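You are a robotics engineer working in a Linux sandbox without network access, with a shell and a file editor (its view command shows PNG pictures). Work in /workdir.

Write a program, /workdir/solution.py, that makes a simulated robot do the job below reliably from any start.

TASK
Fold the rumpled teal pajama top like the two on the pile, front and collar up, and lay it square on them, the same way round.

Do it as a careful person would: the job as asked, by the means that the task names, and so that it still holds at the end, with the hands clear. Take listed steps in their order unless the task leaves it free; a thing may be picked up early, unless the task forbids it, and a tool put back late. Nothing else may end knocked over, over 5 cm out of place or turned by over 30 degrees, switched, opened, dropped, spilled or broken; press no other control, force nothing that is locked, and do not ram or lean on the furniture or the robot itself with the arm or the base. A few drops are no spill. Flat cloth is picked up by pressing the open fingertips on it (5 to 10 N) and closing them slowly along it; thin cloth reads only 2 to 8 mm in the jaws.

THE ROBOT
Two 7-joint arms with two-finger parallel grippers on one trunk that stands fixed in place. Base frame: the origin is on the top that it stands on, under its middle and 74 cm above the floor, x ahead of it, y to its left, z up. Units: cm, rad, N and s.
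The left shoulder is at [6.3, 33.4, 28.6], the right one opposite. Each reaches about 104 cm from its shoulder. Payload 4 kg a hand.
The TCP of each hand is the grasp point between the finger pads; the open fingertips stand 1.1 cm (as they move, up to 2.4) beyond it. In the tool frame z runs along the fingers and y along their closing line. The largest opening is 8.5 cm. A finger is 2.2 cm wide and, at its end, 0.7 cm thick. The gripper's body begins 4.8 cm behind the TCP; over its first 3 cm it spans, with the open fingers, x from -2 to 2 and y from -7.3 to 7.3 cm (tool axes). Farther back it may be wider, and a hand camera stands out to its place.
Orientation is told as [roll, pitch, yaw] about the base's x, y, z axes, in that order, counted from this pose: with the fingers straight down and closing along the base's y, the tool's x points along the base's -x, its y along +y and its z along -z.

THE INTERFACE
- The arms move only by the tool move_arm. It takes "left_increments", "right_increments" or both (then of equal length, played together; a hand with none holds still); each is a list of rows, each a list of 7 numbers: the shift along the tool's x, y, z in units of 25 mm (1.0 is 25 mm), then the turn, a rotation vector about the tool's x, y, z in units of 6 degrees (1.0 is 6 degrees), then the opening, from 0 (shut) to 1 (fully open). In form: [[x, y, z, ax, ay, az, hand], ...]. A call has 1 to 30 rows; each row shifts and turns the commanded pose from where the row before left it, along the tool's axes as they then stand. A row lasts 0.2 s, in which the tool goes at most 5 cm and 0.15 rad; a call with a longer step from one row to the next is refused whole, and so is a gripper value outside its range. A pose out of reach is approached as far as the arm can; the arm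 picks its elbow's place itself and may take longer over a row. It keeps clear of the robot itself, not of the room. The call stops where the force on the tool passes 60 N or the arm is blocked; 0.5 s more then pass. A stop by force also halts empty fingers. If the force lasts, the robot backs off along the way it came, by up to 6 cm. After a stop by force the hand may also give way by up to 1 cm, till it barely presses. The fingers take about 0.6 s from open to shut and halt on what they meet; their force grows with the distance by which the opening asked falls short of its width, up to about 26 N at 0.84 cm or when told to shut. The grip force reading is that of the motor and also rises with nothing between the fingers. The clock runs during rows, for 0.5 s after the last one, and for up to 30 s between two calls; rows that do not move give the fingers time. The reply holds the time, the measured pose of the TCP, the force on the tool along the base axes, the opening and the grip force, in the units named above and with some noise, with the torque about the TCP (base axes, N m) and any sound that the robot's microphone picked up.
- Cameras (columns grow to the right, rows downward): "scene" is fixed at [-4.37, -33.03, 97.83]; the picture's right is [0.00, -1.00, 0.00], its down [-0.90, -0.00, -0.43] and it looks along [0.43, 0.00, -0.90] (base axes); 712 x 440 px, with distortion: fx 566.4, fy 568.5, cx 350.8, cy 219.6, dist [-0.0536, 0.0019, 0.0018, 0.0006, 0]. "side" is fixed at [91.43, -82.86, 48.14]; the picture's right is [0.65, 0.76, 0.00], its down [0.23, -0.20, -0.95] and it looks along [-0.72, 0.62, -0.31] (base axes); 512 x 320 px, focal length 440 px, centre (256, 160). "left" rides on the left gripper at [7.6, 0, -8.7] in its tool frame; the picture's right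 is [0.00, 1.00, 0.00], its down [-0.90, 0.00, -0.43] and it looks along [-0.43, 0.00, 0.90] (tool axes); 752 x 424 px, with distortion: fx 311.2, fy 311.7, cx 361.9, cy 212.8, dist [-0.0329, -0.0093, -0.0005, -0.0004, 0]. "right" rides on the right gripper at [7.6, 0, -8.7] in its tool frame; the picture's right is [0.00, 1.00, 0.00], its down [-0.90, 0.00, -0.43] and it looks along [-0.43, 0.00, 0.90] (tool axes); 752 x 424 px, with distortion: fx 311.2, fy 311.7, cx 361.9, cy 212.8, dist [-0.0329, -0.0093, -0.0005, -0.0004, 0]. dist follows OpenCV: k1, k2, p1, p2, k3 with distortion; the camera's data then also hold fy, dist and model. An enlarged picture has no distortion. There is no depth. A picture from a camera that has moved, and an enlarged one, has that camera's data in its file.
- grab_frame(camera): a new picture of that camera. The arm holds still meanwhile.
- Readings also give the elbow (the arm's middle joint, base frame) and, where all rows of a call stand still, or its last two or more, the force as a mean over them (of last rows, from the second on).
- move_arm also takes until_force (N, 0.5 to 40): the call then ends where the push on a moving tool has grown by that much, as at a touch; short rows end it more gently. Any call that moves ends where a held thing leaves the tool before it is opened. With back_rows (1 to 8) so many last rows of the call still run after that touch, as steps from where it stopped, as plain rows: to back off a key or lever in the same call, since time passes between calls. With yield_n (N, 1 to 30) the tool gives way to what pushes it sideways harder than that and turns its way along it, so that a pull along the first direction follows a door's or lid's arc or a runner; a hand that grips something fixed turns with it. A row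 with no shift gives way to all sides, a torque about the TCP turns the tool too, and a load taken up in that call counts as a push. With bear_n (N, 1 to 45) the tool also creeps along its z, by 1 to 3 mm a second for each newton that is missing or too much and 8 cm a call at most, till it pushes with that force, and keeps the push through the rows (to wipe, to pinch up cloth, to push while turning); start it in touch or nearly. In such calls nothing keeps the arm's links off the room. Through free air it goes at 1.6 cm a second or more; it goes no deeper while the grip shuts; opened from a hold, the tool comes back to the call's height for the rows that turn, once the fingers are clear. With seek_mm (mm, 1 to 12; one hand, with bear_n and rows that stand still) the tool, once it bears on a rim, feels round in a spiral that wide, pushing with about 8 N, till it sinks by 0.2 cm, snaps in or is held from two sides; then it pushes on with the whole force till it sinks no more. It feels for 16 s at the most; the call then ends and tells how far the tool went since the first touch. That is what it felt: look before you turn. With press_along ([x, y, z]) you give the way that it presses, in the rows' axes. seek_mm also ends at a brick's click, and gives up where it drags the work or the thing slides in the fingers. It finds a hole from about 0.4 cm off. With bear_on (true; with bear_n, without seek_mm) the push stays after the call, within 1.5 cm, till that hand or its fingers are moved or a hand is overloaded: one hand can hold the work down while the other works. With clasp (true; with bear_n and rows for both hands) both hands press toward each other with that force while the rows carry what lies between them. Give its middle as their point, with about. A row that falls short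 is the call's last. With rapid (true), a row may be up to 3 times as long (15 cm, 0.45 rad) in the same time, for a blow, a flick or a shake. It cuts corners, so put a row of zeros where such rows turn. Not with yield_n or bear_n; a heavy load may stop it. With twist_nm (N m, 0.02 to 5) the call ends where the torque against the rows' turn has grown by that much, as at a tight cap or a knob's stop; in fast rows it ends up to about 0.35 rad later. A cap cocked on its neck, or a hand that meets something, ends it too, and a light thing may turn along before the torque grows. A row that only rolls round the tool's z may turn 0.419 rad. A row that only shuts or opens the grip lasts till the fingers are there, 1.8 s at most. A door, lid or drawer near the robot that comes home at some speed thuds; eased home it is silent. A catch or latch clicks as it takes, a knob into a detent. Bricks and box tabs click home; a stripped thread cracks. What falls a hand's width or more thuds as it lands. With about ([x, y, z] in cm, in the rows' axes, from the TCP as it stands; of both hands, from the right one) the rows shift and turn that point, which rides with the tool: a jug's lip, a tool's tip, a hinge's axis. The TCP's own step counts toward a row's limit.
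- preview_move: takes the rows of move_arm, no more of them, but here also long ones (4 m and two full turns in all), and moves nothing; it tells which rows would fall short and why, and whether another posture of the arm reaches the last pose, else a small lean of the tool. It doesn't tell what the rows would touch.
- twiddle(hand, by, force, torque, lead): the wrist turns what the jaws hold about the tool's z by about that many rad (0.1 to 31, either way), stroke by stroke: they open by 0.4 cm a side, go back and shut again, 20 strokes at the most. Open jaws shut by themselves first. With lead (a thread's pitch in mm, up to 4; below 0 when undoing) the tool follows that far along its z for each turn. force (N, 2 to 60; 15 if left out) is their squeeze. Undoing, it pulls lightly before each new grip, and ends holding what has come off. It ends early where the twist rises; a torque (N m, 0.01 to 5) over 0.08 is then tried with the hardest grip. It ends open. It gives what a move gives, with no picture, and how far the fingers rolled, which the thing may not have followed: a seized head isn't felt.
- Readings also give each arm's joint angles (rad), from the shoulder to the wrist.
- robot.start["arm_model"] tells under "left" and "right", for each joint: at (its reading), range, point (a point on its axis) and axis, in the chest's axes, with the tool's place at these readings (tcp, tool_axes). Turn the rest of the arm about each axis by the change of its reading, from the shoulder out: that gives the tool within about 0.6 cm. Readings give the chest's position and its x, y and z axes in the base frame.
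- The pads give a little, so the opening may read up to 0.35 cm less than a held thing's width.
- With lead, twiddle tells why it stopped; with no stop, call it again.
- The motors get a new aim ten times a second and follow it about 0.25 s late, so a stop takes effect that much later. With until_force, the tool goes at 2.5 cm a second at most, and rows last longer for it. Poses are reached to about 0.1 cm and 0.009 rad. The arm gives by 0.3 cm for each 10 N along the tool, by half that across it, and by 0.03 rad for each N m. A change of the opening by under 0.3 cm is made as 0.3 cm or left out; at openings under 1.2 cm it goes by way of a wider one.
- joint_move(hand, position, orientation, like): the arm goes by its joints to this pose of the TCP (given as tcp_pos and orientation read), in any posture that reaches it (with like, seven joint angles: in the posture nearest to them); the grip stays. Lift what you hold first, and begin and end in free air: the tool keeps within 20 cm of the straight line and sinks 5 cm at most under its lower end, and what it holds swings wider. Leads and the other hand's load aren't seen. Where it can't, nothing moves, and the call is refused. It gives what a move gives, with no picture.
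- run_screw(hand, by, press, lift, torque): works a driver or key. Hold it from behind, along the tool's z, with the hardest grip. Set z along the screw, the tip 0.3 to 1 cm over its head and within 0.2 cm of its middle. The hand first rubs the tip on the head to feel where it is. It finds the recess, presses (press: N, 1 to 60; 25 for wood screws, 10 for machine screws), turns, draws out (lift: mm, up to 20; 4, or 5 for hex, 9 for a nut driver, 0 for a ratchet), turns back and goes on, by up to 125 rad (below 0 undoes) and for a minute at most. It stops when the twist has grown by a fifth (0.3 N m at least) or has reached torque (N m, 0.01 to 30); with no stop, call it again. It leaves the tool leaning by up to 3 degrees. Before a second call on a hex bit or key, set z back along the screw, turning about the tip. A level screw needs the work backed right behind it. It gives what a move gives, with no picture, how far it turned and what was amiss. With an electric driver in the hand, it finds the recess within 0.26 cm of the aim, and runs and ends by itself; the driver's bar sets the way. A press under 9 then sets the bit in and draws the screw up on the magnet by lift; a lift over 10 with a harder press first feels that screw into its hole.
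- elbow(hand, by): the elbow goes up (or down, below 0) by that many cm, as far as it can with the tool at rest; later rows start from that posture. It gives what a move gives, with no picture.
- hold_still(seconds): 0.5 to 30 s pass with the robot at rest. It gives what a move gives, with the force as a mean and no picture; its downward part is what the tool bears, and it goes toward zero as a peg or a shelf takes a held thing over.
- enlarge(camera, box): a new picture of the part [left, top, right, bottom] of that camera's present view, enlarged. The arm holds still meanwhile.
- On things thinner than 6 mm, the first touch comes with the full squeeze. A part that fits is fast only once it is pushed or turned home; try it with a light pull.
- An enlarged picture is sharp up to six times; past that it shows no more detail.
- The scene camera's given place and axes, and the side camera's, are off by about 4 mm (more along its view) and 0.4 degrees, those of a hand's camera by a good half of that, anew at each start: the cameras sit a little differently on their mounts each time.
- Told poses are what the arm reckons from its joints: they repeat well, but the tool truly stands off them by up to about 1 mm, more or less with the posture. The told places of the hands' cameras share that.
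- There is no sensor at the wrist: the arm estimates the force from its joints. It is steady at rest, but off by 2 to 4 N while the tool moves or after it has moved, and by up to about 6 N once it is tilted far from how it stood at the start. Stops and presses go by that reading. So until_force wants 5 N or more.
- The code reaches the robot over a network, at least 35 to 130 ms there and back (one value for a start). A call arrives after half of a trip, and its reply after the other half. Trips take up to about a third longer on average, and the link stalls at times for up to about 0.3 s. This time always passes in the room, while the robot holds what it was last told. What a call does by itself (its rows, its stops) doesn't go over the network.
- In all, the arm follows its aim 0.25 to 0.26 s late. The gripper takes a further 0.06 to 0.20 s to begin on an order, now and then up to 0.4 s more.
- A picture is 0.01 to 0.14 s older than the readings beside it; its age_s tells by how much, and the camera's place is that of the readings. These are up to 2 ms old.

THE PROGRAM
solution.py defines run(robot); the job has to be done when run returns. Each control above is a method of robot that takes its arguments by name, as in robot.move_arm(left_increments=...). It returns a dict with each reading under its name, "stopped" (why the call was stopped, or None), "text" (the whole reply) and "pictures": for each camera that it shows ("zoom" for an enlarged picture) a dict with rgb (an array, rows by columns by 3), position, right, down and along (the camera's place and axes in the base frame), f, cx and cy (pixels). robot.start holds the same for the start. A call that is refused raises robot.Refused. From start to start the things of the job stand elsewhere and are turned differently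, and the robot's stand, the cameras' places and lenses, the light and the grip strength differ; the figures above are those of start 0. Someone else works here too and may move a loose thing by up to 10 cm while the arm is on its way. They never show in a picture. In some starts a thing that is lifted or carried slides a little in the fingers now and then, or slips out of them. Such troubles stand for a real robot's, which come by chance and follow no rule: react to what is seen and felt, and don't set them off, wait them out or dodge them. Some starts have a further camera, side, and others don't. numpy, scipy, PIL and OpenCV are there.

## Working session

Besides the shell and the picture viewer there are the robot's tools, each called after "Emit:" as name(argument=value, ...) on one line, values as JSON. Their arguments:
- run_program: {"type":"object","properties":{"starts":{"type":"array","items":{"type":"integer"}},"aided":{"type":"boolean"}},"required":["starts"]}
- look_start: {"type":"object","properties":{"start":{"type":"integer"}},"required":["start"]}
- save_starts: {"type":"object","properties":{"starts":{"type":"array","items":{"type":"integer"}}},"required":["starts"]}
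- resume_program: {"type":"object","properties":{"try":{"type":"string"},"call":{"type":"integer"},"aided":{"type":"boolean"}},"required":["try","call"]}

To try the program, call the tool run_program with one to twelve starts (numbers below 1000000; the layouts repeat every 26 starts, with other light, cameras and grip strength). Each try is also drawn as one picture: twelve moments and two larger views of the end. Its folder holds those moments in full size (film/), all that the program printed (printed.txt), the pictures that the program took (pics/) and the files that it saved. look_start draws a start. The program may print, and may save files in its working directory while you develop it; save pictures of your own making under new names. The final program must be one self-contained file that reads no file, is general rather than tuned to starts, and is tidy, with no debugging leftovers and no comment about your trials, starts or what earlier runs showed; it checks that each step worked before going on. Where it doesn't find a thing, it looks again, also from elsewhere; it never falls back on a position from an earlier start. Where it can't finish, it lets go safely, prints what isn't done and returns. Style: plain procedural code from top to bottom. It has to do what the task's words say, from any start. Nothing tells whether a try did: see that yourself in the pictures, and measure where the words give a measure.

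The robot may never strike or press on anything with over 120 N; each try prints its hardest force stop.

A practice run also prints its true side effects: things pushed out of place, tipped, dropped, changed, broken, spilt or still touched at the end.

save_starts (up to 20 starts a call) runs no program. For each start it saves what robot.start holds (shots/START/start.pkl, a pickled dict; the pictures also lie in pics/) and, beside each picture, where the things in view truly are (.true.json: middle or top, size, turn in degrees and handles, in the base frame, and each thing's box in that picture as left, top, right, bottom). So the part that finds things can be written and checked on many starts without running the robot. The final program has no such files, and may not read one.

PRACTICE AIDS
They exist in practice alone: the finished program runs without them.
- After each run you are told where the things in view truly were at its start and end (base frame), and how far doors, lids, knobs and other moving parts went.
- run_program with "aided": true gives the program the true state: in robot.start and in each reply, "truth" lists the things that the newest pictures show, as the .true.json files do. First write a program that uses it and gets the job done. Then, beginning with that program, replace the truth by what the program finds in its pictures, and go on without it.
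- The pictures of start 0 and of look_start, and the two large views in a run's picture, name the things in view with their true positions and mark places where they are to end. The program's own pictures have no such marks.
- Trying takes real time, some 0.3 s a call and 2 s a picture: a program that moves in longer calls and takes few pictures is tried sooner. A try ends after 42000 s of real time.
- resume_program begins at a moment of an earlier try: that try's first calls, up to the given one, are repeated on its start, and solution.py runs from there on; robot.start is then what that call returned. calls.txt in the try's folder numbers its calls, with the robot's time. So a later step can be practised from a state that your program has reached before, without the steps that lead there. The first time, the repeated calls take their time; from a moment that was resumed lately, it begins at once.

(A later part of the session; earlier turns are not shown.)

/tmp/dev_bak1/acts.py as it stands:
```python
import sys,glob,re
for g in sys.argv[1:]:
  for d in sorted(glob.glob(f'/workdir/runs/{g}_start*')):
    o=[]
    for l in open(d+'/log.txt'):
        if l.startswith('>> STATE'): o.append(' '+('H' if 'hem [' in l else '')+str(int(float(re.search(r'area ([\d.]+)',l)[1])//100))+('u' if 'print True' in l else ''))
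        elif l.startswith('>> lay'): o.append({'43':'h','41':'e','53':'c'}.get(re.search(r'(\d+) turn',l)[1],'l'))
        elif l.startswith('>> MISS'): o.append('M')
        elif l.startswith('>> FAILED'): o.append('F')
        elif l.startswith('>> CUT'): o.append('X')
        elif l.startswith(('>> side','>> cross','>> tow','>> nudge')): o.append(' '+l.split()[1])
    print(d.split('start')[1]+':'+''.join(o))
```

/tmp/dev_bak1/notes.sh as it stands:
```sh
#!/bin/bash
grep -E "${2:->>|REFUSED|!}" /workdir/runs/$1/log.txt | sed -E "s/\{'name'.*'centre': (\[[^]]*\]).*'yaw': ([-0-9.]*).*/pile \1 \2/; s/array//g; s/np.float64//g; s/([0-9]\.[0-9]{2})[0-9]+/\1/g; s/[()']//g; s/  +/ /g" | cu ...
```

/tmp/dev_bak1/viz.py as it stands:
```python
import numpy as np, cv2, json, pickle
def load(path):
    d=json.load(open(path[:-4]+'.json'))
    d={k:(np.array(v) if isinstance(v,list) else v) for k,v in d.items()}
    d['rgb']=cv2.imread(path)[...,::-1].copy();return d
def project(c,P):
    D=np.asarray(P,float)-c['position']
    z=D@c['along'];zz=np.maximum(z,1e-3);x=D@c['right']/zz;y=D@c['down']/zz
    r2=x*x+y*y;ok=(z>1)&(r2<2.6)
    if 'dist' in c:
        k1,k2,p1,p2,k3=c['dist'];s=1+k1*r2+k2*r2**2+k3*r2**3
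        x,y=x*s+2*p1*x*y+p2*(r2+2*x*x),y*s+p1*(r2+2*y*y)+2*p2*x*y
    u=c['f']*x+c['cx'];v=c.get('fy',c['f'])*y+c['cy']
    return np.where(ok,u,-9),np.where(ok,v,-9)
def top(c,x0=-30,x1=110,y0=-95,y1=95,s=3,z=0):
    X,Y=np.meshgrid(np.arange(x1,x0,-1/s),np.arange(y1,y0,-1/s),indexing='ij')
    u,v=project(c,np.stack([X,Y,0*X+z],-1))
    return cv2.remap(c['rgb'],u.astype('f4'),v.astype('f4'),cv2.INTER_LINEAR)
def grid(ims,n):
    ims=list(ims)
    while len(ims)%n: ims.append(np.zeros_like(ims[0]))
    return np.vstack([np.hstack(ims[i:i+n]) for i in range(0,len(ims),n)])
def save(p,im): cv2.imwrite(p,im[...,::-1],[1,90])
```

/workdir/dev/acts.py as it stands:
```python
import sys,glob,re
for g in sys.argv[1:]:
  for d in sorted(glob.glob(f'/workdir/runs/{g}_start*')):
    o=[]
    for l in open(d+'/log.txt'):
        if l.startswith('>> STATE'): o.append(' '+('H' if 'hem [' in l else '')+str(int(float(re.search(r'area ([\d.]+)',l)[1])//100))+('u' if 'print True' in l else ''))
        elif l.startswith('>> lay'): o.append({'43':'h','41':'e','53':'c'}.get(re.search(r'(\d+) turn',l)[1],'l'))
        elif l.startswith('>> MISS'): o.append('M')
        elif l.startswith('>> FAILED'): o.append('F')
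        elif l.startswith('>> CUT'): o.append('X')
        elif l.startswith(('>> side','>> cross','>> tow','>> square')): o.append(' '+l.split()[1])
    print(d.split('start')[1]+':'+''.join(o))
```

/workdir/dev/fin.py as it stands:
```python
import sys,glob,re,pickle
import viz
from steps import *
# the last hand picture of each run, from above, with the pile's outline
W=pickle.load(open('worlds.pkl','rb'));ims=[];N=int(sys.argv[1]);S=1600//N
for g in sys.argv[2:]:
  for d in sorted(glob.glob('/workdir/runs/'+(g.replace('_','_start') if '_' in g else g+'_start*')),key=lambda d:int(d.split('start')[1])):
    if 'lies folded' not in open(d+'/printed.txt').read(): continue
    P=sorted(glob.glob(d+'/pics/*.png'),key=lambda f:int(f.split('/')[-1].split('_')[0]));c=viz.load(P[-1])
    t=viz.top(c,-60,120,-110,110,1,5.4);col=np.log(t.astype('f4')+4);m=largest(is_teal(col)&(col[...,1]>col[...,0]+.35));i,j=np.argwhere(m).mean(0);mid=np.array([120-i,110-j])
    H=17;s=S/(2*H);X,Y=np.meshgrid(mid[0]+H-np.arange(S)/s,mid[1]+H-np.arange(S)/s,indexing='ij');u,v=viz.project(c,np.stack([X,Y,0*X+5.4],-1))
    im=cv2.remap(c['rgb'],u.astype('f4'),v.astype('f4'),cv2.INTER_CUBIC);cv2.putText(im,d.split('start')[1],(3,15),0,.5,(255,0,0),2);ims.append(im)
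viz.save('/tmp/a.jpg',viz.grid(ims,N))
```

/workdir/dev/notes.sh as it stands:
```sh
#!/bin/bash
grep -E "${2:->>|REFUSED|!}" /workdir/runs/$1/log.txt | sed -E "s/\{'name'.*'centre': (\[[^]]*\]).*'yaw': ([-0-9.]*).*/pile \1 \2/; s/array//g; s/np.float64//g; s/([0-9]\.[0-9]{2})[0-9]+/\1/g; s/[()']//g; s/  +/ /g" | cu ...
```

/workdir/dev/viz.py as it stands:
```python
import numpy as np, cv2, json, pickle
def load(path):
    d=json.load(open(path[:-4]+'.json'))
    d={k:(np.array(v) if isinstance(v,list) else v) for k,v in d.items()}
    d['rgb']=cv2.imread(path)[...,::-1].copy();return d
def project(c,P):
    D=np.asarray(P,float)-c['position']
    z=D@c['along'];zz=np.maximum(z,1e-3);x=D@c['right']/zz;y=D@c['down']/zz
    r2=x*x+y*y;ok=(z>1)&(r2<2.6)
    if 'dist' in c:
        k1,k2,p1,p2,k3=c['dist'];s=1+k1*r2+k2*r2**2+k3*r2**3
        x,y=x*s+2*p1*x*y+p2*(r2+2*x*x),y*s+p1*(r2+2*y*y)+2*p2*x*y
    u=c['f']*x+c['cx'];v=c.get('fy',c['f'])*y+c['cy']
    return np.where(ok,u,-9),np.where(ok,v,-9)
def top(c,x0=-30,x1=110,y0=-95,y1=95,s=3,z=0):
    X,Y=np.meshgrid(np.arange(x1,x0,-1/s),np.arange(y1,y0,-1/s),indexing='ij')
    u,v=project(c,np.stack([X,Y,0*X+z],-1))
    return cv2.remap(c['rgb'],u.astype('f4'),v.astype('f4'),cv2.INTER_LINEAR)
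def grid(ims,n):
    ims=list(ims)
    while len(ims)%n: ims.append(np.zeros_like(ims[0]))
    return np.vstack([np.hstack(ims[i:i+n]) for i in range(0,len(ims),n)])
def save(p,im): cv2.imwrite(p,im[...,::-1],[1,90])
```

```bash
cd /workdir/dev; python3 acts.py 056; for s in 127 128 116 124 129 118 123 106; do echo == $s; bash notes.sh 056_start$s 'STACK|error|square|tow|FOLDED' | cut -c1-170; done; python3 fin.py 4 056
```

```text
106: 3c 4c 5eF 5e 4cMF 5c 6e 5c 5c 4e 5c 6e 8e H9hX H11uh H11h H12MF H12MF H12e H10h 11c 5e H10h H12h H13
116: 3c 4e 7c 5e 9e H10h H14uh H14hMF H14 side side crossX tow square square square 5c 5e 9e 8e H10h H14 side side crossMF crossMF cross tow tow
118: 3c 4c 5e 8e H10h H14 H14h H14 H14 side side cross towMF towMF towMF towMF towMF towMF towMF towMF towMF 4c 5e 5c 5e 4c 6e 9e 8e 9c 4e H11h H14h H14 sideMF side side crossMF cross towMF tow tow square square 5cX 5c 6e 6c 6
123: 3c 4c 4e 7c 5eMF 5e 9e 7c 5e 7c 6e 7e 8e 8c 6e 6c 5e 8e 7c 7e 7c 4c 4c 5e 8
124: 3c 6e 7c 5e 9e 8e 6c 5e 7c 4c 6e 6c 6e 9e H10h H13 side side cross tow tow
127: 3c 5c 6e H9uh H14 side side cross tow square square 5c 5e 8e 7c 4e 5c 6e H9h H13MF H13 side side crossMF crossMF cross tow tow
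128: 3c 5c 6e H10h H14 side side cross tow
129: 3c 4c 6eX 3c 5e 8e H10h H14uh H14 side 12eX 10e H11h H14 side side cross tow 4c 6e 8e 7c 5e 5c 5e 6c 5e 5cX 3c 5e 8e H10
== 127
>> FOLDED mid [ 32.56 -10.45] 0.6 [1] [ 44.48 -27.87 116.06] [0.71 0.49 0.87 0.96 1.19] [-0.21 0.05 0.11]
>> FOLDED mid [35.77 -9.12] 0.6 [1, -1] [ 45.12 -27.77 116.6 ] [0.48 0.24 0.44 0.47 0.29] [0.25 0.4 0.68 0.56 0.14]
>> STACK mid [ 42.27 -21.89] 1.2 [ 42.51 -22.41 295.51] [20.99 23.95] out 0.52 on pile [-49.93 5.51] 113.73 collar 1.25
>> error 74.57 pile [46.4, 27.7, 3.1] 91.0
>> tow 3.05 left -90 [ 48.37 -19.61 205.51 48.37 -19.61 93.72 47.54 -6.72 93.72 47.54 -6.72 91.78 46.7 20.17 91.78 46.7 20.17 91.78 46.67 21.17 91.78]
>> STACK mid [47.84 27.82] 5.4 [ 47.19 27.71 187.75] [21.27 23.08] out 1.39 on pile [ 0.02 -0.73] 5.97 collar 0.0
>> error 2.34 pile [46.4, 27.8, 3.1] 91.0
>> square 1.18 [-4.25 11.4 ]
>> STACK mid [47.55 27.85] 5.4 [ 46.93 27.72 187.23] [21.39 23.27] out 1.31 on pile [ 0.04 -0.46] 5.44 collar 0.0
>> error 2.34 pile [46.4, 27.8, 3.1] 91.0
>> square 0.87 [-4.28 11.5 ]
>> STACK mid [47.13 27.82] 5.4 [ 46.47 27.65 186.33] [21.24 23.51] out 1.46 on pile [-0.02 -0.01] 4.55 collar 0.0
>> error 2.09 pile [46.4, 27.8, 3.1] 91.0
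>> FOLDED mid [39.73 -2.17] 0.6 [1] [ 18.8 0.3 -15.25] [0.59 0.49 0.92 0.94 0.52] [0.12 0.09 0.05]
>> FOLDED mid [38.79 -5.26] 0.6 [1, -1] [ 18.12 -0.5 -13.01] [ 0.86 0.64 0.79 0.55 -0.04] [ 0.72 0.71 0.81 0.38 -0.03]
>> FOLDED mid [38.89 -5.14] 0.6 [1, -1] [ 18.47 -0.25 -13.62] [ 0.74 0.74 0.87 0.65 -0.01] [0.74 0.89 1. 0.6 0.21]
>> FOLDED mid [38.58 -5.13] 0.6 [1, -1] [ 18.24 -0.19 -13.6 ] [0.79 0.65 0.79 0.75 0.05] [0.72 0.93 1. 0.58 0.15]
>> STACK mid [22.42 -1.04] 1.2 [ 21.81 -0.99 173.25] [19.94 23.56] out 0.59 on pile [-27.68 25.94] -9.26 collar -0.25
>> error 29.96 pile [46.4, 27.8, 3.1] 91.0
>> tow 2.95 left 180 [ 15.35 -0.22 353.25 15.35 -0.22 371.04 27.69 2.19 371.04 27.69 2.19 371.04 40.02 4.59 371.04 40.02 4.59 362.51 41.02 4.64 362.51]
>> STACK mid [48.52 5.35] 1.2 [ 48.02 5.34 180.01] [19.64 23.6 ] out 0.21 on pile [-22.55 -0.8 ] -1.87 collar -0.25
>> error 23.3 pile [46.4, 27.8, 3.1] 91.0
>> tow 2.0 left -90 [48.02 -1.16 90.01 48.02 -1.16 93.44 47.37 9.6 93.44 47.37 9.6 93.44 46.73 20.35 93.44 46.73 20.35 91.88 46.69 21.35 91.88]
>> STACK mid [46.85 27.62] 5.4 [ 46.49 27.75 185.83] [20.42 22.27] out 0.88 on pile [-0.1 -0.01] 3.95 collar 1.0
>> error 1.6 pile [46.4, 27.8, 3.1] 91.0
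== 128
>> FOLDED mid [18.41 -6.79] 0.6 [1] [ 4.97 -23.57 41.37] [-0.14 -0.06 0.25 0.14 -0.27] [-0.19 0.07 0.14]
>> FOLDED mid [ 21.62 -10.21] 0.6 [1, -1] [ 6.16 -24.79 43.91] [-0.18 -0.55 -0.5 -0.35 -0.2 ] [-0.64 -0.32 -0.27 -0.9 -2.65]
>> STACK mid [21.68 -9.58] 1.2 [ 21.17 -10.07 222.45] [17.71 23.5 ] out 0.52 on pile [-36.8 6.2] 40.56 collar 0.25
>> error 47.17 pile [26.4, 27.7, 3.1] 91.0
>> tow 3.15 right -90 [ 25.56 -14.87 132.45 25.56 -14.87 82.78 26.34 -8.67 82.78 26.34 -8.67 82.78 27.13 -2.47 82.78 27.13 -2.47 91.88 26.37 20.42 91.88]
>> STACK mid [26.72 26.3 ] 5.4 [ 26.14 26.31 186.12] [18.55 23.06] out 0.33 on pile [-0.61 0.04] 4.24 collar 0.25
>> error 1.66 pile [26.4, 27.7, 3.1] 91.0
== 116
>> FOLDED mid [41.57 -8.18] 0.6 [1] [ 63.48 -5.85 176.3 ] [1.3 0.99 1.22 1.24 0.35] [ 0.07 0.08 -0.25]
>> FOLDED mid [42.46 -2.51] 0.6 [1, -1] [ 63.73 -4.63 173.8 ] [ 0.24 -0.14 0.14 -0.25 -0.67] [ 0.2 0.17 -0.03 -0.31 -0.51]
>> STACK mid [55.74 -3.14] 1.2 [ 56.35 -3.03 349.62] [20.92 22.16] out 0.47 on pile [-30.91 0.88] 168.73 collar 1.75
>> error 52.78 pile [56.4, 27.7, 3.1] 91.0
>> tow 3.63 left -90 [ 57.52 3.37 259.62 57.52 3.37 266.6 57.2 -2.12 266.6 57.2 -2.12 90.83 56.87 20.39 90.83 56.87 20.39 90.89 56.86 21.39 90.89]
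>> STACK mid [58.54 28.96] 5.4 [ 58.08 28.71 194.39] [21.36 21.34] out 0.35 on pile [ 0.8 -1.34] 13.5 collar 2.5
>> error 4.91 pile [56.4, 27.7, 3.1] 91.0
>> square 2.54 [-4.27 9.6 ]
>> STACK mid [57.64 28.62] 5.4 [ 57.14 28.45 192.11] [21.06 21.93] out 0.41 on pile [ 0.56 -0.4 ] 11.22 collar 1.5
>> error 3.57 pile [56.4, 27.7, 3.1] 91.0
>> square 1.63 [-10.8 -4.39]
>> STACK mid [57.87 28.39] 5.4 [ 57.17 28.32 186.15] [20.82 22.09] out 0.62 on pile [ 0.42 -0.42] 5.26 collar 1.5
>> error 2.35 pile [56.4, 27.7, 3.1] 91.0
>> square 0.88 [-11.1 -4.42]
>> STACK mid [57.63 28.17] 5.4 [ 57.01 28.07 186.27] [21.65 21.75] out 0.44 on pile [ 0.18 -0.26] 5.39 collar 0.75
>> error 2.53 pile [56.1, 28.1, 3.1] 92.0
>> FOLDED mid [38.76 -1.04] 0.6 [1] [ 17.51 0.82 -15.35] [-0.56 -0.45 -0.26 0.06 0.32] [-0.03 -0.07 -0.12]
>> FOLDED mid [37.17 -5.31] 0.6 [1, -1] [ 16.71 -0.64 -12.83] [-0.18 -0.31 -0.29 -0.33 -0.39] [-0.67 -0.29 -0.01 -0.19 -0.47]
>> FOLDED mid [37.09 -5.05] 0.6 [1, -1] [ 16.72 -0.42 -12.74] [-0.23 -0.3 -0.36 -0.1 -0.23] [-0.63 -0.24 0.17 -0.1 -0.37]
>> FOLDED mid [36.98 -4.78] 0.6 [1, -1] [ 16.77 -0.13 -12.88] [-0.02 -0.17 -0.31 -0.16 -0.26] [-0.72 -0.15 0.23 -0.03 -0.65]
>> STACK mid [24.29 -2.34] 1.2 [ 23.63 -2.26 171.41] [18.36 22.39] out 0.57 on pile [-29.1 34.17] -11.1 collar -0.25
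>> error 36.4 pile [56.1, 28.1, 3.1] 92.0
>> tow 3.11 right -90 [22.66 -8.68 81.41 22.66 -8.68 75.57 26.3 5.48 75.57 26.3 5.48 75.57 29.95 19.64 75.57 29.95 19.64 92.51 29.91 20.63 92.51]
>> STACK mid [29.39 27.66] 1.2 [ 28.84 27.66 184.68] [18.29 22.3 ] out 0.48 on pile [ 0.53 27.63] 2.19 collar 1.25
>> error 28.29 pile [56.1, 28.1, 3.1] 92.0
>> tow 0.39 left 180 [ 22.36 27.13 364.68 22.36 27.13 361.88 35.67 27.56 361.88 35.67 27.56 361.88 48.98 28. 361.88 48.98 28. 362.48 49.98 28.04 362.48]
>> STACK mid [56.83 28.05] 5.4 [ 56.35 28.06 183.38] [18.32 22.52] out 0.4 on pile [-0.26 0.13] 0.9 collar 1.0
>> error 0.73 pile [57.5, 28.2, 3.1] 92.0
== 124
>> FOLDED mid [37.89 -1.74] 0.6 [1] [ 16.31 0.83 -16.32] [ 0.25 0.68 0.44 -0.14 -1.64] [ 0.25 -0.16 -0.08]
>> FOLDED mid [36.63 -4.84] 0.6 [1, -1] [ 16.21 1.82 -18.37] [ 0.19 0.75 0.58 0.21 -0.96] [ 1.32 0.64 0.14 0.02 -0.07]
>> STACK mid [25.92 -1.81] 1.2 [ 25.18 -1.64 159.08] [20.57 22.89] out 0.65 on pile [-28.79 31.57] -22.25 collar 0.75
>> error 36.32 pile [56.4, 27.7, 3.1] 91.0
>> tow 3.0 right -90 [22.86 -7.71 69.08 22.86 -7.71 76.7 26.11 6.03 76.7 26.11 6.03 76.7 29.36 19.76 76.7 29.36 19.76 91.33 29.34 20.76 91.33]
>> STACK mid [28.98 26.65] 1.2 [ 28.26 26.62 176.59] [21.08 22.69] out 0.65 on pile [-0.45 27.88] -5.14 collar 0.75
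>> error 28.97 pile [56.4, 27.7, 3.1] 91.0
>> tow 0.37 left 180 [ 21.78 27.01 356.59 21.78 27.01 361.43 35.2 27.34 361.43 35.2 27.34 361.43 48.62 27.68 361.43 48.62 27.68 361.73 49.62 27.71 361.73]
>> STACK mid [55.89 27.75] 5.4 [ 55.36 27.68 182.11] [19.5 22.99] out 1.07 on pile [-0.2 0.77] 0.39 collar 0.0
>> error 0.88 pile [56.4, 27.7, 3.1] 91.0
== 129
>> FOLDED mid [37.58 0.85] 0.6 [1] [ 57.88 -7.84 148.14] [1.88 1.46 1.11 1. 0.36] [-0.09 0.06 0.01]
>> FOLDED mid [37.78 8.17] 0.6 [1] [19.58 -2.97 21.6 ] [-0.25 -0.3 -0.16 0.25 0.45] [-0.01 0.01 -0.02]
>> FOLDED mid [38.61 4.41] 0.6 [1, -1] [19.24 -3.28 21.64] [-0.28 -0.44 -0.3 0.04 -0.18] [-0.4 -0.2 -0.13 -0.07 -0.14]
>> STACK mid [23.91 -3.03] 1.2 [ 23.26 -2.75 193.31] [19.9 23.26] out 1.58 on pile [-34.28 33.42] -26.7 collar -2.75
>> error 40.07 pile [27.3, 45.3, 3.1] 136.0
>> tow 3.53 left 180 [ 16.94 -4.25 373.31 16.94 -4.25 414.94 26.37 9.19 414.94 26.37 9.19 414.94 35.8 22.63 414.94 35.8 22.63 400.01 36.56 23.27 400.01]
>> STACK mid [41.83 28.07] 1.2 [ 41.8 27.48 223.3 ] [18.13 23.74] out 2.42 on pile [-22.65 2.56] -2.04 collar -1.25
== 118
>> FOLDED mid [ 28.88 -16.73] 0.6 [1] [ 11.37 -4. -45.61] [ 0.57 -0.01 0.3 0.38 0.48] [ 0.19 -0.15 0.01]
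>> FOLDED mid [ 26.27 -18.8 ] 0.6 [1, -1] [ 11.35 -3.76 -45.15] [1.03 0.36 0.36 0.4 0.22] [0.21 0.61 0.59 0.58 0.28]
>> STACK mid [ 22.12 -14.22] 1.2 [ 21.72 -13.74 136.28] [20.69 23.35] out 0.48 on pile [-31.96 12.43] -0.49 collar 0.0
>> error 32.95 pile [52.4, 1.0, 3.1] 46.0
>> tow 3.32 right -90 [ 17.22 -18.44 46.28 17.22 -18.44 71.73 22.58 -2.23 71.73 22.58 -2.23 71.73 27.93 13.98 71.73 27.93 13.98 46.77 28.61 14.71 46.77]
>> STACK mid [ 22.33 -13.98] 1.2 [ 21.78 -13.55 138.4 ] [19.98 23.36] out 0.43 on pile [-31.84 12.41] 1.81 collar 0.75
>> error 32.75 pile [52.4, 1.0, 3.1] 46.0
>> tow 3.31 right -90 [ 17.47 -18.41 48.4 17.47 -18.41 72.06 22.73 -2.16 72.06 22.73 -2.16 72.06 27.99 14.09 72.06 27.99 14.09 46.59 28.68 14.81 46.59]
>> STACK mid [ 22.18 -14.04] 1.2 [ 21.73 -13.55 137. ] [20.83 23.53] out 0.57 on pile [-31.84 12.51] 0.3 collar 0.0
>> error 32.87 pile [52.4, 1.0, 3.1] 46.0
>> tow 3.32 right -90 [ 17.3 -18.3 47. 17.3 -18.3 71.76 22.63 -2.13 71.76 22.63 -2.13 71.76 27.96 14.03 71.76 27.96 14.03 46.69 28.64 14.76 46.69]
>> STACK mid [ 21.97 -14.13] 1.2 [ 21.6 -13.66 137.21] [21. 23.45] out 0.56 on pile [-32.01 12.54] 0.48 collar -0.25
>> error 33.16 pile [52.4, 1.0, 3.1] 46.0
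>> tow 3.31 right -90 [ 17.18 -18.43 47.21 17.18 -18.43 71.67 22.56 -2.2 71.67 22.56 -2.2 71.67 27.94 14.03 71.67 27.94 14.03 46.74 28.62 14.76 46.74]
>> STACK mid [ 22.64 -13.36] 1.2 [ 22.27 -12.87 137.39] [20.72 23.55] out 0.54 on pile [-30.96 12.59] 0.68 collar -0.25
>> error 32.02 pile [52.4, 1.0, 3.1] 46.0
>> tow 3.32 right -90 [ 17.86 -17.65 47.39 17.86 -17.65 72.37 22.9 -1.81 72.37 22.9 -1.81 72.37 27.93 14.03 72.37 27.93 14.03 46.72 28.62 14.75 46.72]
>> STACK mid [ 22.59 -13.48] 1.2 [ 22.11 -13.03 137.81] [20.38 23.53] out 0.62 on pile [-31.19 12.6 ] 1.07 collar -0.5
>> error 32.15 pile [52.4, 1.0, 3.1] 46.0
>> tow 3.31 right -90 [ 17.75 -17.85 47.81 17.75 -17.85 72.28 22.84 -1.91 72.28 22.84 -1.91 72.28 27.93 14.02 72.28 27.93 14.02 46.75 28.62 14.75 46.75]
>> STACK mid [ 22.03 -14.11] 1.2 [ 21.44 -13.79 140.79] [19.93 23.53] out 1.75 on pile [-32.24 12.49] 4.22 collar 0.75
>> error 33.59 pile [52.4, 1.0, 3.1] 46.0
>> tow 3.29 right -90 [ 17.33 -18.83 50.79 17.33 -18.83 72.06 22.66 -2.38 72.06 22.66 -2.38 72.06 27.98 14.07 72.06 27.98 14.07 46.57 28.67 14.8 46.57]
>> STACK mid [ 22.27 -13.81] 1.2 [ 21.79 -13.38 139.84] [20.52 23.47] out 1.54 on pile [-31.65 12.59] 3.1 collar -0.5
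>> error 33.08 pile [52.4, 1.0, 3.1] 46.0
>> tow 3.3 right -90 [ 17.6 -18.35 49.84 17.6 -18.35 72.31 22.76 -2.17 72.31 22.76 -2.17 72.31 27.92 14.01 72.31 27.92 14.01 46.75 28.61 14.74 46.75]
>> STACK mid [ 22.66 -13.33] 1.2 [ 22.14 -12.96 140.07] [20.65 23.56] out 1.96 on pile [-31.2 12.52] 3.54 collar -0.5
>> error 32.78 pile [52.4, 1.0, 3.1] 46.0
>> tow 3.3 right -90 [ 17.97 -17.95 50.07 17.97 -17.95 72.61 22.99 -1.91 72.61 22.99 -1.91 72.61 28.02 14.13 72.61 28.02 14.13 46.52 28.7 14.85 46.52]
>> FOLDED mid [ 24.31 -19.54] 0.6 [] [ 9.4 -4.28 -46.69] [0.42 0.65 0.23] [0.71 0.69 0.43]
>> FOLDED mid [ 27.03 -17.21] 0.6 [1] [ 9.09 -4.69 -44.26] [ 1.5 0.68 0.34 -0.22 -0.53] [-0.07 0.03 -0.13]
>> FOLDED mid [ 24.42 -19.37] 0.6 [1, -1] [ 9.67 -4.05 -46.33] [ 0.74 0.26 0.23 -0.01 -0.22] [ 0.68 0.26 0.12 -0.15 -0.3 ]
>> FOLDED mid [ 24.97 -19.33] 0.6 [1, -1] [ 10.5 -3.81 -47.11] [ 0.74 0.56 0.25 -0.13 -0.04] [ 0.46 0.19 0.12 0.01 -0.31]
>> STACK mid [ 20.3 -14.91] 1.2 [ 19.85 -14.64 134.89] [19.93 22.87] out 0.48 on pile [-33.9 13.15] -1.83 collar 2.0
>> error 34.78 pile [52.4, 1.0, 3.1] 46.0
>> tow 3.3 right -90 [ 15.24 -19.23 44.89 15.24 -19.23 69.1 21.59 -2.61 69.1 21.59 -2.61 69.1 27.93 14.01 69.1 27.93 14.01 46.72 28.62 14.74 46.72]
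>> STACK mid [ 19.95 -15.29] 1.2 [ 19.53 -15.21 138. ] [19.07 22.66] out 1.81 on pile [-34.62 12.87] 1.5 collar 1.75
>> error 35.0 pile [52.4, 1.0, 3.1] 46.0
>> tow 3.29 right -90 [ 15.18 -20.04 48. 15.18 -20.04 69.4 21.6 -2.96 69.4 21.6 -2.96 69.4 28.02 14.12 69.4 28.02 14.12 46.5 28.71 14.84 46.5 ]
>> STACK mid [34.34 20.27] 1.2 [ 33.96 20.35 146.23] [18.64 21.95] out 1.87 on pile [ 1.12 26.87] 9.67 collar 1.5
>> error 29.07 pile [52.4, 1.0, 3.1] 46.0
>> tow 0.38 left 180 [ 28.56 23.96 326.23 28.56 23.96 316.49 37.91 15.09 316.49 37.91 15.09 316.49 47.26 6.21 316.49 47.26 6.21 316.56 47.98 5.52 316.56]
>> STACK mid [51.95 0.69] 5.4 [ 51.65 0.94 143.41] [19.9 23.44] out 0.62 on pile [-0.81 0.68] 6.85 collar 1.0
>> error 2.63 pile [52.4, 1.0, 3.1] 46.0
>> square 1.42 [10.5 4.69]
>> STACK mid [52.09 1.49] 5.4 [ 51.87 1.59 143.54] [20.16 23.01] out 1.25 on pile [-0.19 0.97] 6.98 collar 1.25
>> error 2.22 pile [52.4, 1.0, 3.1] 46.0
>> square 1.51 [ 4.03 -11.3 ]
>> STACK mid [52.55 1.15] 5.4 [ 52.31 1.15 141.54] [20.12 23.35] out 1.74 on pile [-0.2 0.35] 4.98 collar 1.25
>> error 1.79 pile [52.4, 1.0, 3.1] 46.0
== 123
== 106
```

View /tmp/a.jpg

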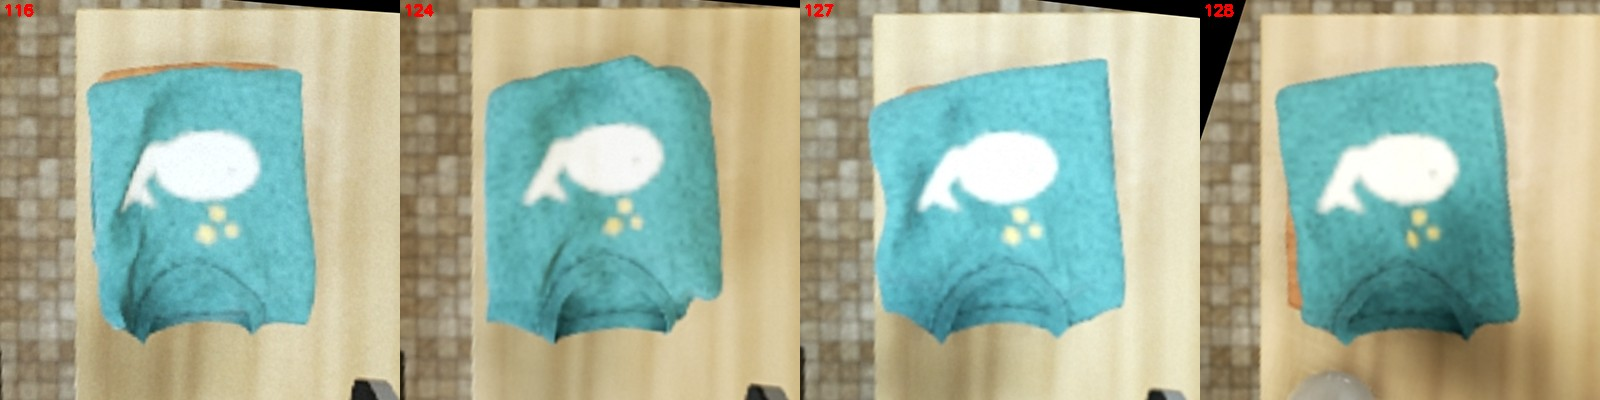

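```bash
cd /workdir/dev; cat pst.py; python3 pst.py 056; grep -n -B12 -A3 'MISS' /workdir/runs/056_start118/log.txt | grep -v '!' | sed -n 1,40p | cut -c1-200
```

```text
import re,glob,sys,numpy as np
from scipy.spatial.transform import Rotation as R
rows=[]
for g in sys.argv[1:]:
 for d in sorted(glob.glob(f'/workdir/runs/{g}_start*')):
    calls=[];kind=None
    for l in open(d+'/log.txt'):
        if l.startswith('>> lay'): kind={'43':'hem','41':'ends','53':'corner'}.get((re.search(r'(\d+) turn',l) or '  ')[1],'lay')
        if l.startswith('>> side'): kind='side'
        if l.startswith('>> FOLDED'): kind='cross'
        if l.startswith('>> tow'): kind='tow'
        m=re.match(r'#(\d+) (\w+).*?(\d+) rows',l)
        if m: calls.append(dict(n=int(m[1]),name=m[2],rows=int(m[3]),h={},kind=kind))
        m=re.match(r'\s+([lr]) (\[.*?\]) \[(.*?)\] F (\[.*?\]) gap ([-\d.]+) ([\d.]+)',l)
        if m:
            ax=R.from_euler('xyz',[float(x) for x in m[3].split()],degrees=True).as_matrix()
            calls[-1]['h'][m[1]]=(eval(m[2]),np.degrees(np.arccos(min(1,ax[2,2]))),eval(m[4])[2],float(m[5]),float(m[6]))
    for a,b,c in zip(calls,calls[1:],calls[2:]):
        for h in b['h']:
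            if b['name']=='move_arm' and h in a['h'] and a['h'][h][3]>2.5 and b['h'][h][3]<1.9 and b['rows']<=3:
                rows.append((d.split('start')[1],b['n'],b['kind'],h,b['h'][h][0],round(b['h'][h][1]),a['h'][h][2],b['h'][h][2],b['h'][h][3],b['h'][h][4],c['h'].get(h,[0]*5)[3:]))
for k in sorted(set(r[2] for r in rows)):
    rr=[r for r in rows if r[2]==k]
    print(k,[(lo,sum(lo<=r[5]<hi and r[8]<=.06 for r in rr),sum(lo<=r[5]<hi for r in rr)) for lo,hi in((0,5),(5,14),(14,28),(28,90))])
for r in rows:
    if r[8]<=.06: print(*r[:4],*r[5:])
corner [(0, 1, 52), (5, 0, 0), (14, 0, 1), (28, 0, 0)]
cross [(0, 0, 3), (5, 3, 19), (14, 2, 6), (28, 0, 0)]
ends [(0, 0, 92), (5, 1, 15), (14, 0, 15), (28, 0, 0)]
hem [(0, 3, 38), (5, 0, 2), (14, 2, 11), (28, 0, 1)]
side [(0, 0, 29), (5, 0, 4), (14, 0, 2), (28, 1, 5)]
tow [(0, 0, 19), (5, 0, 0), (14, 0, 0), (28, 0, 0)]
106 74 corner l 0 -0.1 1.3 0.0 23.2 (3.49, 0.1)
106 252 hem l 0 6.6 2.8 0.0 23.0 (3.49, 0.1)
106 252 hem r 15 3.1 0.7 0.0 20.7 (3.49, 0.1)
106 269 hem r 15 4.0 4.2 0.0 22.8 (3.49, 0.0)
116 115 hem l 0 5.4 5.1 0.0 22.7 (3.48, 0.1)
116 276 cross r 13 8.3 5.2 0.0 19.2 (3.48, 0.1)
116 287 cross r 14 10.6 7.0 0.0 23.2 (3.48, 0.0)
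118 436 side r 30 12.4 10.9 0.0 22.0 (3.46, 0.0)
118 469 cross l 24 3.1 2.5 0.0 22.4 (3.46, 0.1)
123 81 ends l 9 0.6 -0.7 0.0 0.1 (3.48, 0.1)
127 242 hem r 0 3.9 5.5 0.04 42.4 (3.55, 0.1)
127 270 cross r 13 6.1 5.6 0.0 29.5 (3.47, 0.1)
127 281 cross r 13 7.7 5.9 0.0 34.4 (3.47, 0.1)
371-#171 pic p29 left [[14.5, -11.3, 1.0], [21.2, -5.7, 0.9], [25.1, -10.4, 1.6], [23.7, -15.2, 0.5]] neck [13.4, -6.0, 0.5] open 0.3 top 4.2
372->> STACK mid [ 22.12 -14.22] 1.2 [ 21.72 -13.74 136.28] [20.69 23.35] out 0.48 on pile [-31.96  12.43] -0.49 collar 0.0
373->> error 32.95 {'name': 'folded pajama top', 'centre': [52.4, 1.0, 3.1], 'size': [18.9, 22.9, 2.1], 'yaw': 46.0, 'tilt': 0, 'foot_top_z': [2.1, 4.2]}
374->> tow 3.32 right -90 [ 17.22 -18.44  46.28  17.22 -18.44  71.73  22.58  -2.23  71.73  22.58  -2.23  71.73  27.93  13.98  71.73  27.93  13.98  46.77  28.61  14.71  46.77]
375-#172 joint_move t=549.1 (+6.9, 0 rows) real 6s 
376-     l [29.97, 61.67, 34.24] [  -0.   15. -130.] F [1.6, 0.3, 0.4] gap 8.5 0.0 q [-0.9 -0.  -0.1  1.8 -0.   1.1  0. ]
377-#173 joint_move t=555.1 (+6.0, 0 rows) real 6s 
378-     r [27.71, -7.5, 13.13] [  0.  -0. 136.] F [1.2, 0.4, 0.3] gap 4.55 0.1 q [ 0.6  0.4 -0.3  2.1  0.2  0.7 -1.8]
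379-#174 move_arm t=556.9 (+1.8, 6 rows) real 14s 
380-     r [27.53, -7.64, 2.65] [  1.  -0. 136.] F [-1.8, -2.7, 14.7] gap 5.42 5.5 q [ 0.7  0.6 -0.2  2.2  0.3  0.4 -1.9]
381-#175 move_arm t=558.5 (+1.6, 2 rows) real 28s 
382-     r [26.08, -9.12, 3.02] [ -1.  -0. 136.] F [0.9, 1.3, 16.6] gap 2.17 17.2 q [ 0.7  0.6 -0.2  2.3  0.3  0.3 -1.9]
383:>> MISS [2.17]
384-#176 move_arm t=560.0 (+1.5, 5 rows) real 26s 
385-     r [25.87, -9.42, 13.41] [ -0.  -0. 136.] F [1.4, -0.4, -0.8] gap 3.39 0.0 q [ 0.6  0.3 -0.3  2.2  0.1  0.7 -1.8]
386->> FAILED PINCH
--
399-#183 pic p31 left [[14.9, -10.8, 1.0], [20.9, -5.6, 0.9], [24.9, -10.5, 0.8], [24.1, -14.6, 0.7]] neck [13.6, -5.7, 0.3] open 0.29 top 4.1
400->> STACK mid [ 22.33 -13.98] 1.2 [ 21.78 -13.55 138.4 ] [19.98 23.36] out 0.43 on pile [-31.84  12.41] 1.81 collar 0.75
401->> error 32.75 {'name': 'folded pajama top', 'centre': [52.4, 1.0, 3.1], 'size': [18.9, 22.9, 2.1], 'yaw': 46.0, 'tilt': 0, 'foot_top_z': [2.1, 4.2]}
402->> tow 3.31 right -90 [ 17.47 -18.41  48.4   17.47 -18.41  72.06  22.73  -2.16  72.06  22.73  -2.16  72.06  27.99  14.09  72.06  27.99  14.09  46.59  28.68  14.81  46.59]
403-#184 joint_move t=582.4 (+6.9, 0 rows) real 4s 
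404-     l [30.0, 61.63, 34.22] [   0.   15. -130.] F [0.5, -2.2, -0.6] gap 8.5 0.0 q [-1.  -0.  -0.1  1.8 -0.   1.1  0. ]
405-#185 joint_move t=588.3 (+5.9, 0 rows) real 4s 
406-     r [26.57, -8.15, 12.73] [  0.  -0. 138.] F [2.1, -0.2, 0.5] gap 3.39 0.1 q [ 0.6  0.3 -0.3  2.2  0.1  0.7 -1.8]
407-#186 move_arm t=590.0 (+1.7, 6 rows) real 10s 
408-     r [26.47, -8.23, 2.17] [  1.  -0. 138.] F [-0.2, -2.4, 11.9] gap 6.44 5.3 q [ 0.8  0.6 -0.1  2.3  0.3  0.3 -1.9]
409-#187 move_arm t=591.1 (+1.1, 2 rows) real 12s 
410-     r [24.5, -10.48, 2.51] [ -0.  -0. 138.] F [-0.6, -1.0, 5.9] gap 3.6 2.9 q [ 0.8  0.6 -0.1  2.4  0.3  0.2 -1.9]
411:>> MISS [3.6]
412-#188 move_arm t=592.7 (+1.6, 5 rows) real 14s 
413-     r [24.56, -10.44, 13.38] [ -0.   0. 138.] F [0.8, 1.7, 0.1] gap 3.43 0.1 q [ 0.7  0.3 -0.3  2.2  0.1  0.6 -1.7]
414->> FAILED PINCH
--
427-#195 pic p33 left [[14.5, -11.1, 1.0], [21.3, -5.3, 0.9], [25.5, -10.1, 0.9], [23.9, -14.9, 0.5]] neck [13.2, -6.1, 0.3] open 0.31 top 4.1
428->> STACK mid [ 22.18 -14.04] 1.2 [ 21.73 -13.55 137.  ] [20.83 23.53] out 0.57 on pile [-31.84  12.51] 0.3 collar 0.0
429->> error 32.87 {'name': 'folded pajama top', 'centre': [52.4, 1.0, 3.1], 'size': [18.9, 22.9, 2.1], 'yaw': 46.0, 'tilt': 0, 'foot_top_z': [2.1, 4.2]}
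430->> tow 3.32 right -90 [ 17.3  -18.3   47.    17.3  -18.3   71.76  22.63  -2.13  71.76  22.63  -2.13  71.76  27.96  14.03  71.76  27.96  14.03  46.69  28.64  14.76  46.69]
431-#196 joint_move t=614.8 (+6.9, 0 rows) real 5s 
432-     l [29.98, 61.67, 34.24] [   0.   15. -130.] F [1.5, -0.8, 0.3] gap 8.5 0.0 q [-1.  -0.  -0.1  1.8 -0.   1.1  0. ]
```

```bash
cd /workdir/dev; grep  'MISS' /workdir/runs/056_start118/log.txt | tr '\n' ' '; echo; for s in 127 128 116 124 129 118; do echo == $s; grep -v '  !' /workdir/runs/056_start$s/log.txt | awk '/>> tow/{t=1;e=$5} t&&/ 2 rows/{getline a; getline b; getline c; print e, a; print "      next:", c; t=0}' | sed -E 's/ q \[.*//' | cut -c1-150; done; sed -n 379,384p /workdir/runs/056_start118/log.txt
```

```text
>> MISS [2.17] >> MISS [3.6] >> MISS [4.76] >> MISS [3.18] >> MISS [3.15] >> MISS [4.48] >> MISS [2.83] >> MISS [3.08] >> MISS [3.64] >> MISS [0.24, 0.0] >> MISS [0.0, 0.24] >> MISS [2.13] 
== 127
-90      l [36.5, -25.51, 3.1] [  0.   0. 116.] F [-1.9, 0.5, 7.9] gap 1.79 3.7
      next:      l [46.67, 22.04, 16.28] [ 0.  0. 10.] F [-0.6, -0.3, -1.9] gap 0.62 26.1
180      l [31.62, -2.75, 2.75] [ 0.  0. 83.] F [0.8, 1.0, 6.0] gap 0.39 42.3
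      next:      l [59.53, 4.94, 15.42] [-0.  0. 93.] F [-0.7, 0.7, -2.1] gap 4.56 0.1
-90      l [48.27, 10.7, 3.08] [   1.    1. -180.] F [-0.2, 2.3, 13.8] gap 0.66 36.5
      next:      l [46.25, 35.78, 19.59] [   0.    0. -178.] F [0.1, 0.0, -0.7] gap 4.52 0.0
== 128
-90      r [17.94, -6.29, 3.12] [  -0.    1. -137.] F [-3.2, 1.6, 21.2] gap 0.67 6.9
      next:      r [26.23, 23.74, 15.63] [   0.    0. -178.] F [1.0, -1.0, -0.6] gap 0.64 6.4
== 116
-90      l [55.46, -9.18, 3.28] [ -0.   0. 170.] F [-0.1, 2.7, 12.3] gap 1.28 5.5
      next:      l [56.98, 15.25, 10.11] [-0. -0.  6.] F [-0.6, 0.9, -0.2] gap 0.68 21.9
-90      r [24.48, 2.86, 3.04] [ -0.   0. 171.] F [-0.5, -3.1, 12.9] gap 0.72 23.2
      next:      r [28.98, 34.14, 15.22] [  -5.    9. -178.] F [-0.4, 0.1, -0.7] gap 4.48 0.0
180      l [38.55, 27.6, 2.82] [-0. -0. 95.] F [2.6, 2.8, 9.7] gap 0.32 31.5
      next:      l [67.91, 28.02, 19.61] [ 0.  0. 93.] F [0.4, 1.6, 0.2] gap 4.56 0.0
== 124
-90      r [27.48, 4.36, 3.06] [ -1.   0. 159.] F [0.2, -1.5, 13.3] gap 0.64 6.2
      next:      r [28.79, 35.22, 15.31] [  -8.    5. -179.] F [-0.6, 0.1, -0.9] gap 4.52 0.0
180      l [37.42, 25.38, 2.77] [-0. -0. 87.] F [2.2, 1.2, 6.2] gap 0.36 26.5
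      next:      l [67.75, 27.59, 19.49] [-0. -0. 92.] F [0.7, 0.7, 0.5] gap 4.56 0.1
== 129
180      l [32.96, -0.85, 2.78] [  0.   0. 103.] F [3.2, -0.2, 6.3] gap 0.24 40.8
      next:      l [50.2, 34.29, 4.38] [  0.  -0. 130.] F [0.0, -0.6, 0.2] gap 0.24 41.0
== 118
-90      r [26.08, -9.12, 3.02] [ -1.  -0. 136.] F [0.9, 1.3, 16.6] gap 2.17 17.2
      next: #176 move_arm t=560.0 (+1.5, 5 rows) real 26s 
-90      r [24.5, -10.48, 2.51] [ -0.  -0. 138.] F [-0.6, -1.0, 5.9] gap 3.6 2.9
      next: #188 move_arm t=592.7 (+1.6, 5 rows) real 14s 
-90      r [24.47, -10.54, 2.35] [ -0.   0. 137.] F [-0.6, -1.1, 4.7] gap 4.76 1.7
      next: #200 move_arm t=625.1 (+1.5, 5 rows) real 19s stopped in row 5 (right hand): the held thing left the tool; the commanded pose is now the m
-90      r [25.96, -8.91, 2.54] [ -1.  -0. 137.] F [0.5, 1.3, 10.8] gap 3.18 10.8
      next: #212 move_arm t=657.9 (+1.6, 5 rows) real 25s 
-90      r [25.55, -9.27, 2.54] [  0.   0. 138.] F [-1.2, -0.8, 12.5] gap 3.15 9.9
      next: #224 move_arm t=690.9 (+1.6, 5 rows) real 23s 
-90      r [24.16, -10.82, 2.33] [  0.   0. 138.] F [1.1, 1.5, 4.7] gap 4.48 1.2
      next: #236 move_arm t=723.4 (+1.7, 5 rows) real 22s stopped in row 5 (right hand): the held thing left the tool; the commanded pose is now the m
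-90      r [24.81, -9.62, 2.62] [ -0.  -0. 141.] F [1.8, 2.6, 9.9] gap 2.83 9.8
      next: #248 move_arm t=756.1 (+1.6, 5 rows) real 34s 
-90      r [24.9, -9.73, 2.55] [ -0.  -0. 140.] F [-0.7, -0.7, 10.1] gap 3.08 5.4
      next: #260 move_arm t=789.2 (+1.5, 5 rows) real 21s 
-90      r [24.6, -10.06, 2.45] [  0.  -0. 140.] F [0.1, 0.3, 8.6] gap 3.64 3.8
      next: #272 move_arm t=821.7 (+1.6, 5 rows) real 29s 
-90      r [23.95, -10.47, 2.82] [ -0.   0. 135.] F [0.1, 1.2, 10.7] gap 2.13 3.9
      next: #494 move_arm t=1625.2 (+1.6, 5 rows) real 21s 
-90      r [21.99, -12.39, 3.0] [ -0.   0. 138.] F [0.6, 1.1, 24.1] gap 0.84 22.9
      next:      r [37.77, 24.45, 4.54] [  0.  -0. 136.] F [1.8, 0.1, -1.1] gap 2.48 0.1
180      l [41.21, 14.46, 2.82] [   0.    0. -124.] F [3.4, -3.1, 7.8] gap 0.35 28.6
      next:      l [60.08, -7.36, 19.49] [   4.    4. -133.] F [1.1, -0.9, 0.0] gap 4.51 0.1
#174 move_arm t=556.9 (+1.8, 6 rows) real 14s 
     r [27.53, -7.64, 2.65] [  1.  -0. 136.] F [-1.8, -2.7, 14.7] gap 5.42 5.5 q [ 0.7  0.6 -0.2  2.2  0.3  0.4 -1.9]
#175 move_arm t=558.5 (+1.6, 2 rows) real 28s 
     r [26.08, -9.12, 3.02] [ -1.  -0. 136.] F [0.9, 1.3, 16.6] gap 2.17 17.2 q [ 0.7  0.6 -0.2  2.3  0.3  0.3 -1.9]
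>> MISS [2.17]
#176 move_arm t=560.0 (+1.5, 5 rows) real 26s 
```

```bash
cd /workdir/dev; cat seq.py; python3 seq.py 4 400 26 056_116:FOLDED 056_127:FOLDED; grep -v '  !' /workdir/runs/056_start116/log.txt | awk '/^#27[3-7] |^#28[4-8] |^#29[5-9] /{p=1} /^#278 |^#289 |^#300 /{p=0} p' | sed -E 's/ q \[.*//' | cut -c1-150
```

```text
import sys,glob,pickle,re
from viz import *
# usage: seq.py ncols size half runglob[:kinds] : merged pictures that precede a STATE/FOLDED/STACK note
n=int(sys.argv[1]);W=int(sys.argv[2]);H0=float(sys.argv[3]);ims=[]
def merged(C,m,H,z):
    s=W/(2*H);X,Y=np.meshgrid(m[0]+H-np.arange(W)/s,m[1]+H-np.arange(W)/s,indexing='ij');P=np.stack([X,Y,0*X+z],-1);out=np.zeros((W,W,3),'u1');best=np.zeros((W,W))
    for k,c in enumerate(C):
        u,v=project(c,P);x=(u-c['cx'])/c['f'];y=(v-c['cy'])/c['f']
        q=((u>0)&(u<750)&(v>0)&(v<422))*(1-k*.01+(y<np.interp(abs(x),[0.29,0.31,0.47,0.7],[0.6,0.12,0.12,0.4])))
        im=cv2.remap(c['rgb'],u.astype('f4'),v.astype('f4'),cv2.INTER_LINEAR);out[q>best]=im[q>best];best=np.maximum(best,q)
    return out
for g in sys.argv[4:]:
  g,_,kinds=g.partition(':');kinds=kinds or 'STATE|FOLDED|STACK|STRIP'
  for d in sorted(glob.glob('/workdir/runs/'+g.replace('_','_start'))):
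    pics=[];miss=''
    for l in open(d+'/log.txt'):
        m=re.match(r'#(\d+) pic (p\d+) (\w+)',l)
        if m: pics.append(m)
        if l.startswith('>> MISS'): miss=' M'
        k=re.match(r'>> (%s)'%kinds,l)
        if k and pics:
            D=[pickle.load(open(f'{d}/{p[2]}_{p[3]}.pkl','rb')) for p in pics[-3:]];T=D[-1][1];H=H0*(.55 if k[1]=='STACK' else 1)
            v=re.search(r'mid \[ *([-\d.]+) +([-\d.]+) *\] ([\d.]+)',l);m=np.round([float(v[1]),float(v[2])]);z=float(v[3])
            s=W/(2*H);t=merged([x[0] for x in D],m,H,z)
            if T:
                for i,p in enumerate(T['own_corners']+[T['neck']]): cv2.circle(t,(int((m[1]+H-p[1])*s),int((m[0]+H-p[0])*s)),2,[(255,0,0),(255,0,0),(255,255,0),(255,255,0),(255,0,255)][i],-1)
            cv2.putText(t,d.split('start')[1]+' #'+pics[-1][1]+' %d,%d'%tuple(m)+miss,(3,13),0,.45,(255,0,0),2 if W>250 else 1);ims.append(t);cur=(t,m,H,s)
        if l.startswith('>> lay') and 'STATE' in kinds and ims:
            t,m,H,s=cur
            for a,b in re.findall(r'array\(\[ *([-\d.]+) *, *([-\d.]+)',l): cv2.circle(t,(int((m[1]+H-float(b))*s),int((m[0]+H-float(a))*s)),6,(0,0,255),1)
        if l.startswith('>>'): pics=[];miss=miss if 'MISS' in l else ''
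save('/tmp/a.jpg',grid(ims,n))
#273 joint_move t=916.5 (+5.3, 0 rows) real 4s 
     r [50.13, -30.0, 18.36] [  -0.   12. -103.] F [-0.5, -1.3, 0.0] gap 4.56 0.1
#274 move_arm t=917.9 (+1.4, 4 rows) real 2s 
     r [54.39, -16.7, 13.39] [  -0.   13. -103.] F [-1.3, -5.5, 2.1] gap 4.08 0.2
#275 move_arm t=919.7 (+1.8, 6 rows) real 24s 
     l [58.77, -2.6, 2.77] [ 0.  9. 77.] F [-0.2, 6.0, 6.3] gap 4.04 2.1
     r [54.47, -16.71, 2.72] [   0.   14. -103.] F [-1.3, -4.4, 8.3] gap 4.12 0.5
#276 move_arm t=920.8 (+1.1, 2 rows) real 35s 
     l [57.02, -2.17, 2.97] [-1.  9. 77.] F [3.3, 5.7, 5.7] gap 0.16 31.5
     r [52.56, -16.29, 2.84] [   0.   13. -103.] F [1.3, -5.1, 5.2] gap 0.0 19.2
>> MISS [0.16, 0.0]
#277 move_arm t=922.4 (+1.6, 5 rows) real 35s 
     l [56.68, -2.13, 13.53] [ 0. 10. 77.] F [0.6, 5.2, -0.5] gap 3.48 0.1
     r [52.39, -16.3, 13.51] [   0.   13. -103.] F [-1.0, -6.0, 1.8] gap 3.48 0.1
#284 joint_move t=944.7 (+5.2, 0 rows) real 4s 
     r [49.99, -29.64, 18.14] [  -0.   12. -103.] F [-0.4, -0.9, 0.6] gap 3.48 0.1
#285 move_arm t=946.1 (+1.4, 4 rows) real 1s 
     r [53.62, -16.31, 13.17] [  -0.   13. -103.] F [-0.8, -6.0, 3.0] gap 4.96 0.0
#286 move_arm t=948.0 (+1.9, 6 rows) real 23s 
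     l [57.46, -1.99, 2.56] [ 0.  9. 78.] F [1.8, 6.8, 4.9] gap 5.08 2.0
     r [53.74, -16.23, 2.6] [   0.   14. -103.] F [-3.1, -5.6, 10.6] gap 5.0 0.6
#287 move_arm t=949.6 (+1.6, 2 rows) real 62s 
     l [55.02, -1.53, 2.92] [-0. 10. 77.] F [1.3, 6.8, 6.1] gap 0.6 17.2
     r [51.27, -15.64, 2.86] [   0.   14. -103.] F [-1.1, -5.0, 7.0] gap 0.0 23.2
>> MISS [0.6, 0.0]
#288 move_arm t=951.2 (+1.6, 5 rows) real 40s 
     l [54.87, -1.44, 13.43] [ 0. 10. 78.] F [1.9, 5.3, -0.8] gap 3.48 0.0
     r [51.11, -15.67, 13.45] [   0.   13. -103.] F [-0.9, -4.8, 0.9] gap 3.48 0.0
#295 joint_move t=974.6 (+4.9, 0 rows) real 3s 
     r [48.92, -29.08, 17.77] [   0.    9. -103.] F [-1.0, -2.2, -1.0] gap 3.48 0.1
#296 move_arm t=976.0 (+1.4, 4 rows) real 1s 
     r [52.46, -15.78, 12.81] [  -0.   10. -103.] F [0.6, -6.5, 0.3] gap 6.04 0.1
#297 move_arm t=977.8 (+1.8, 6 rows) real 23s 
     l [56.3, -1.34, 2.35] [ 0. 13. 77.] F [0.7, 7.4, 7.6] gap 6.08 2.6
     r [52.53, -15.71, 2.25] [  -0.   10. -103.] F [-2.7, -7.0, 10.7] gap 6.12 1.7
#298 move_arm t=979.7 (+1.9, 2 rows) real 65s 
     l [53.42, -0.83, 2.96] [-0. 14. 77.] F [1.9, 5.6, 7.0] gap 0.72 7.6
     r [49.76, -15.01, 2.77] [   0.   10. -103.] F [-0.8, -6.1, 9.8] gap 0.4 31.8
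#299 move_arm t=984.6 (+4.9, 21 rows) real 107s 
     l [14.43, 7.7, 15.1] [11. 11. 78.] F [2.3, 4.3, 1.1] gap 4.48 0.0
     r [10.97, -6.17, 14.93] [   1.   10. -102.] F [-2.7, -2.5, -1.2] gap 4.52 0.0
```

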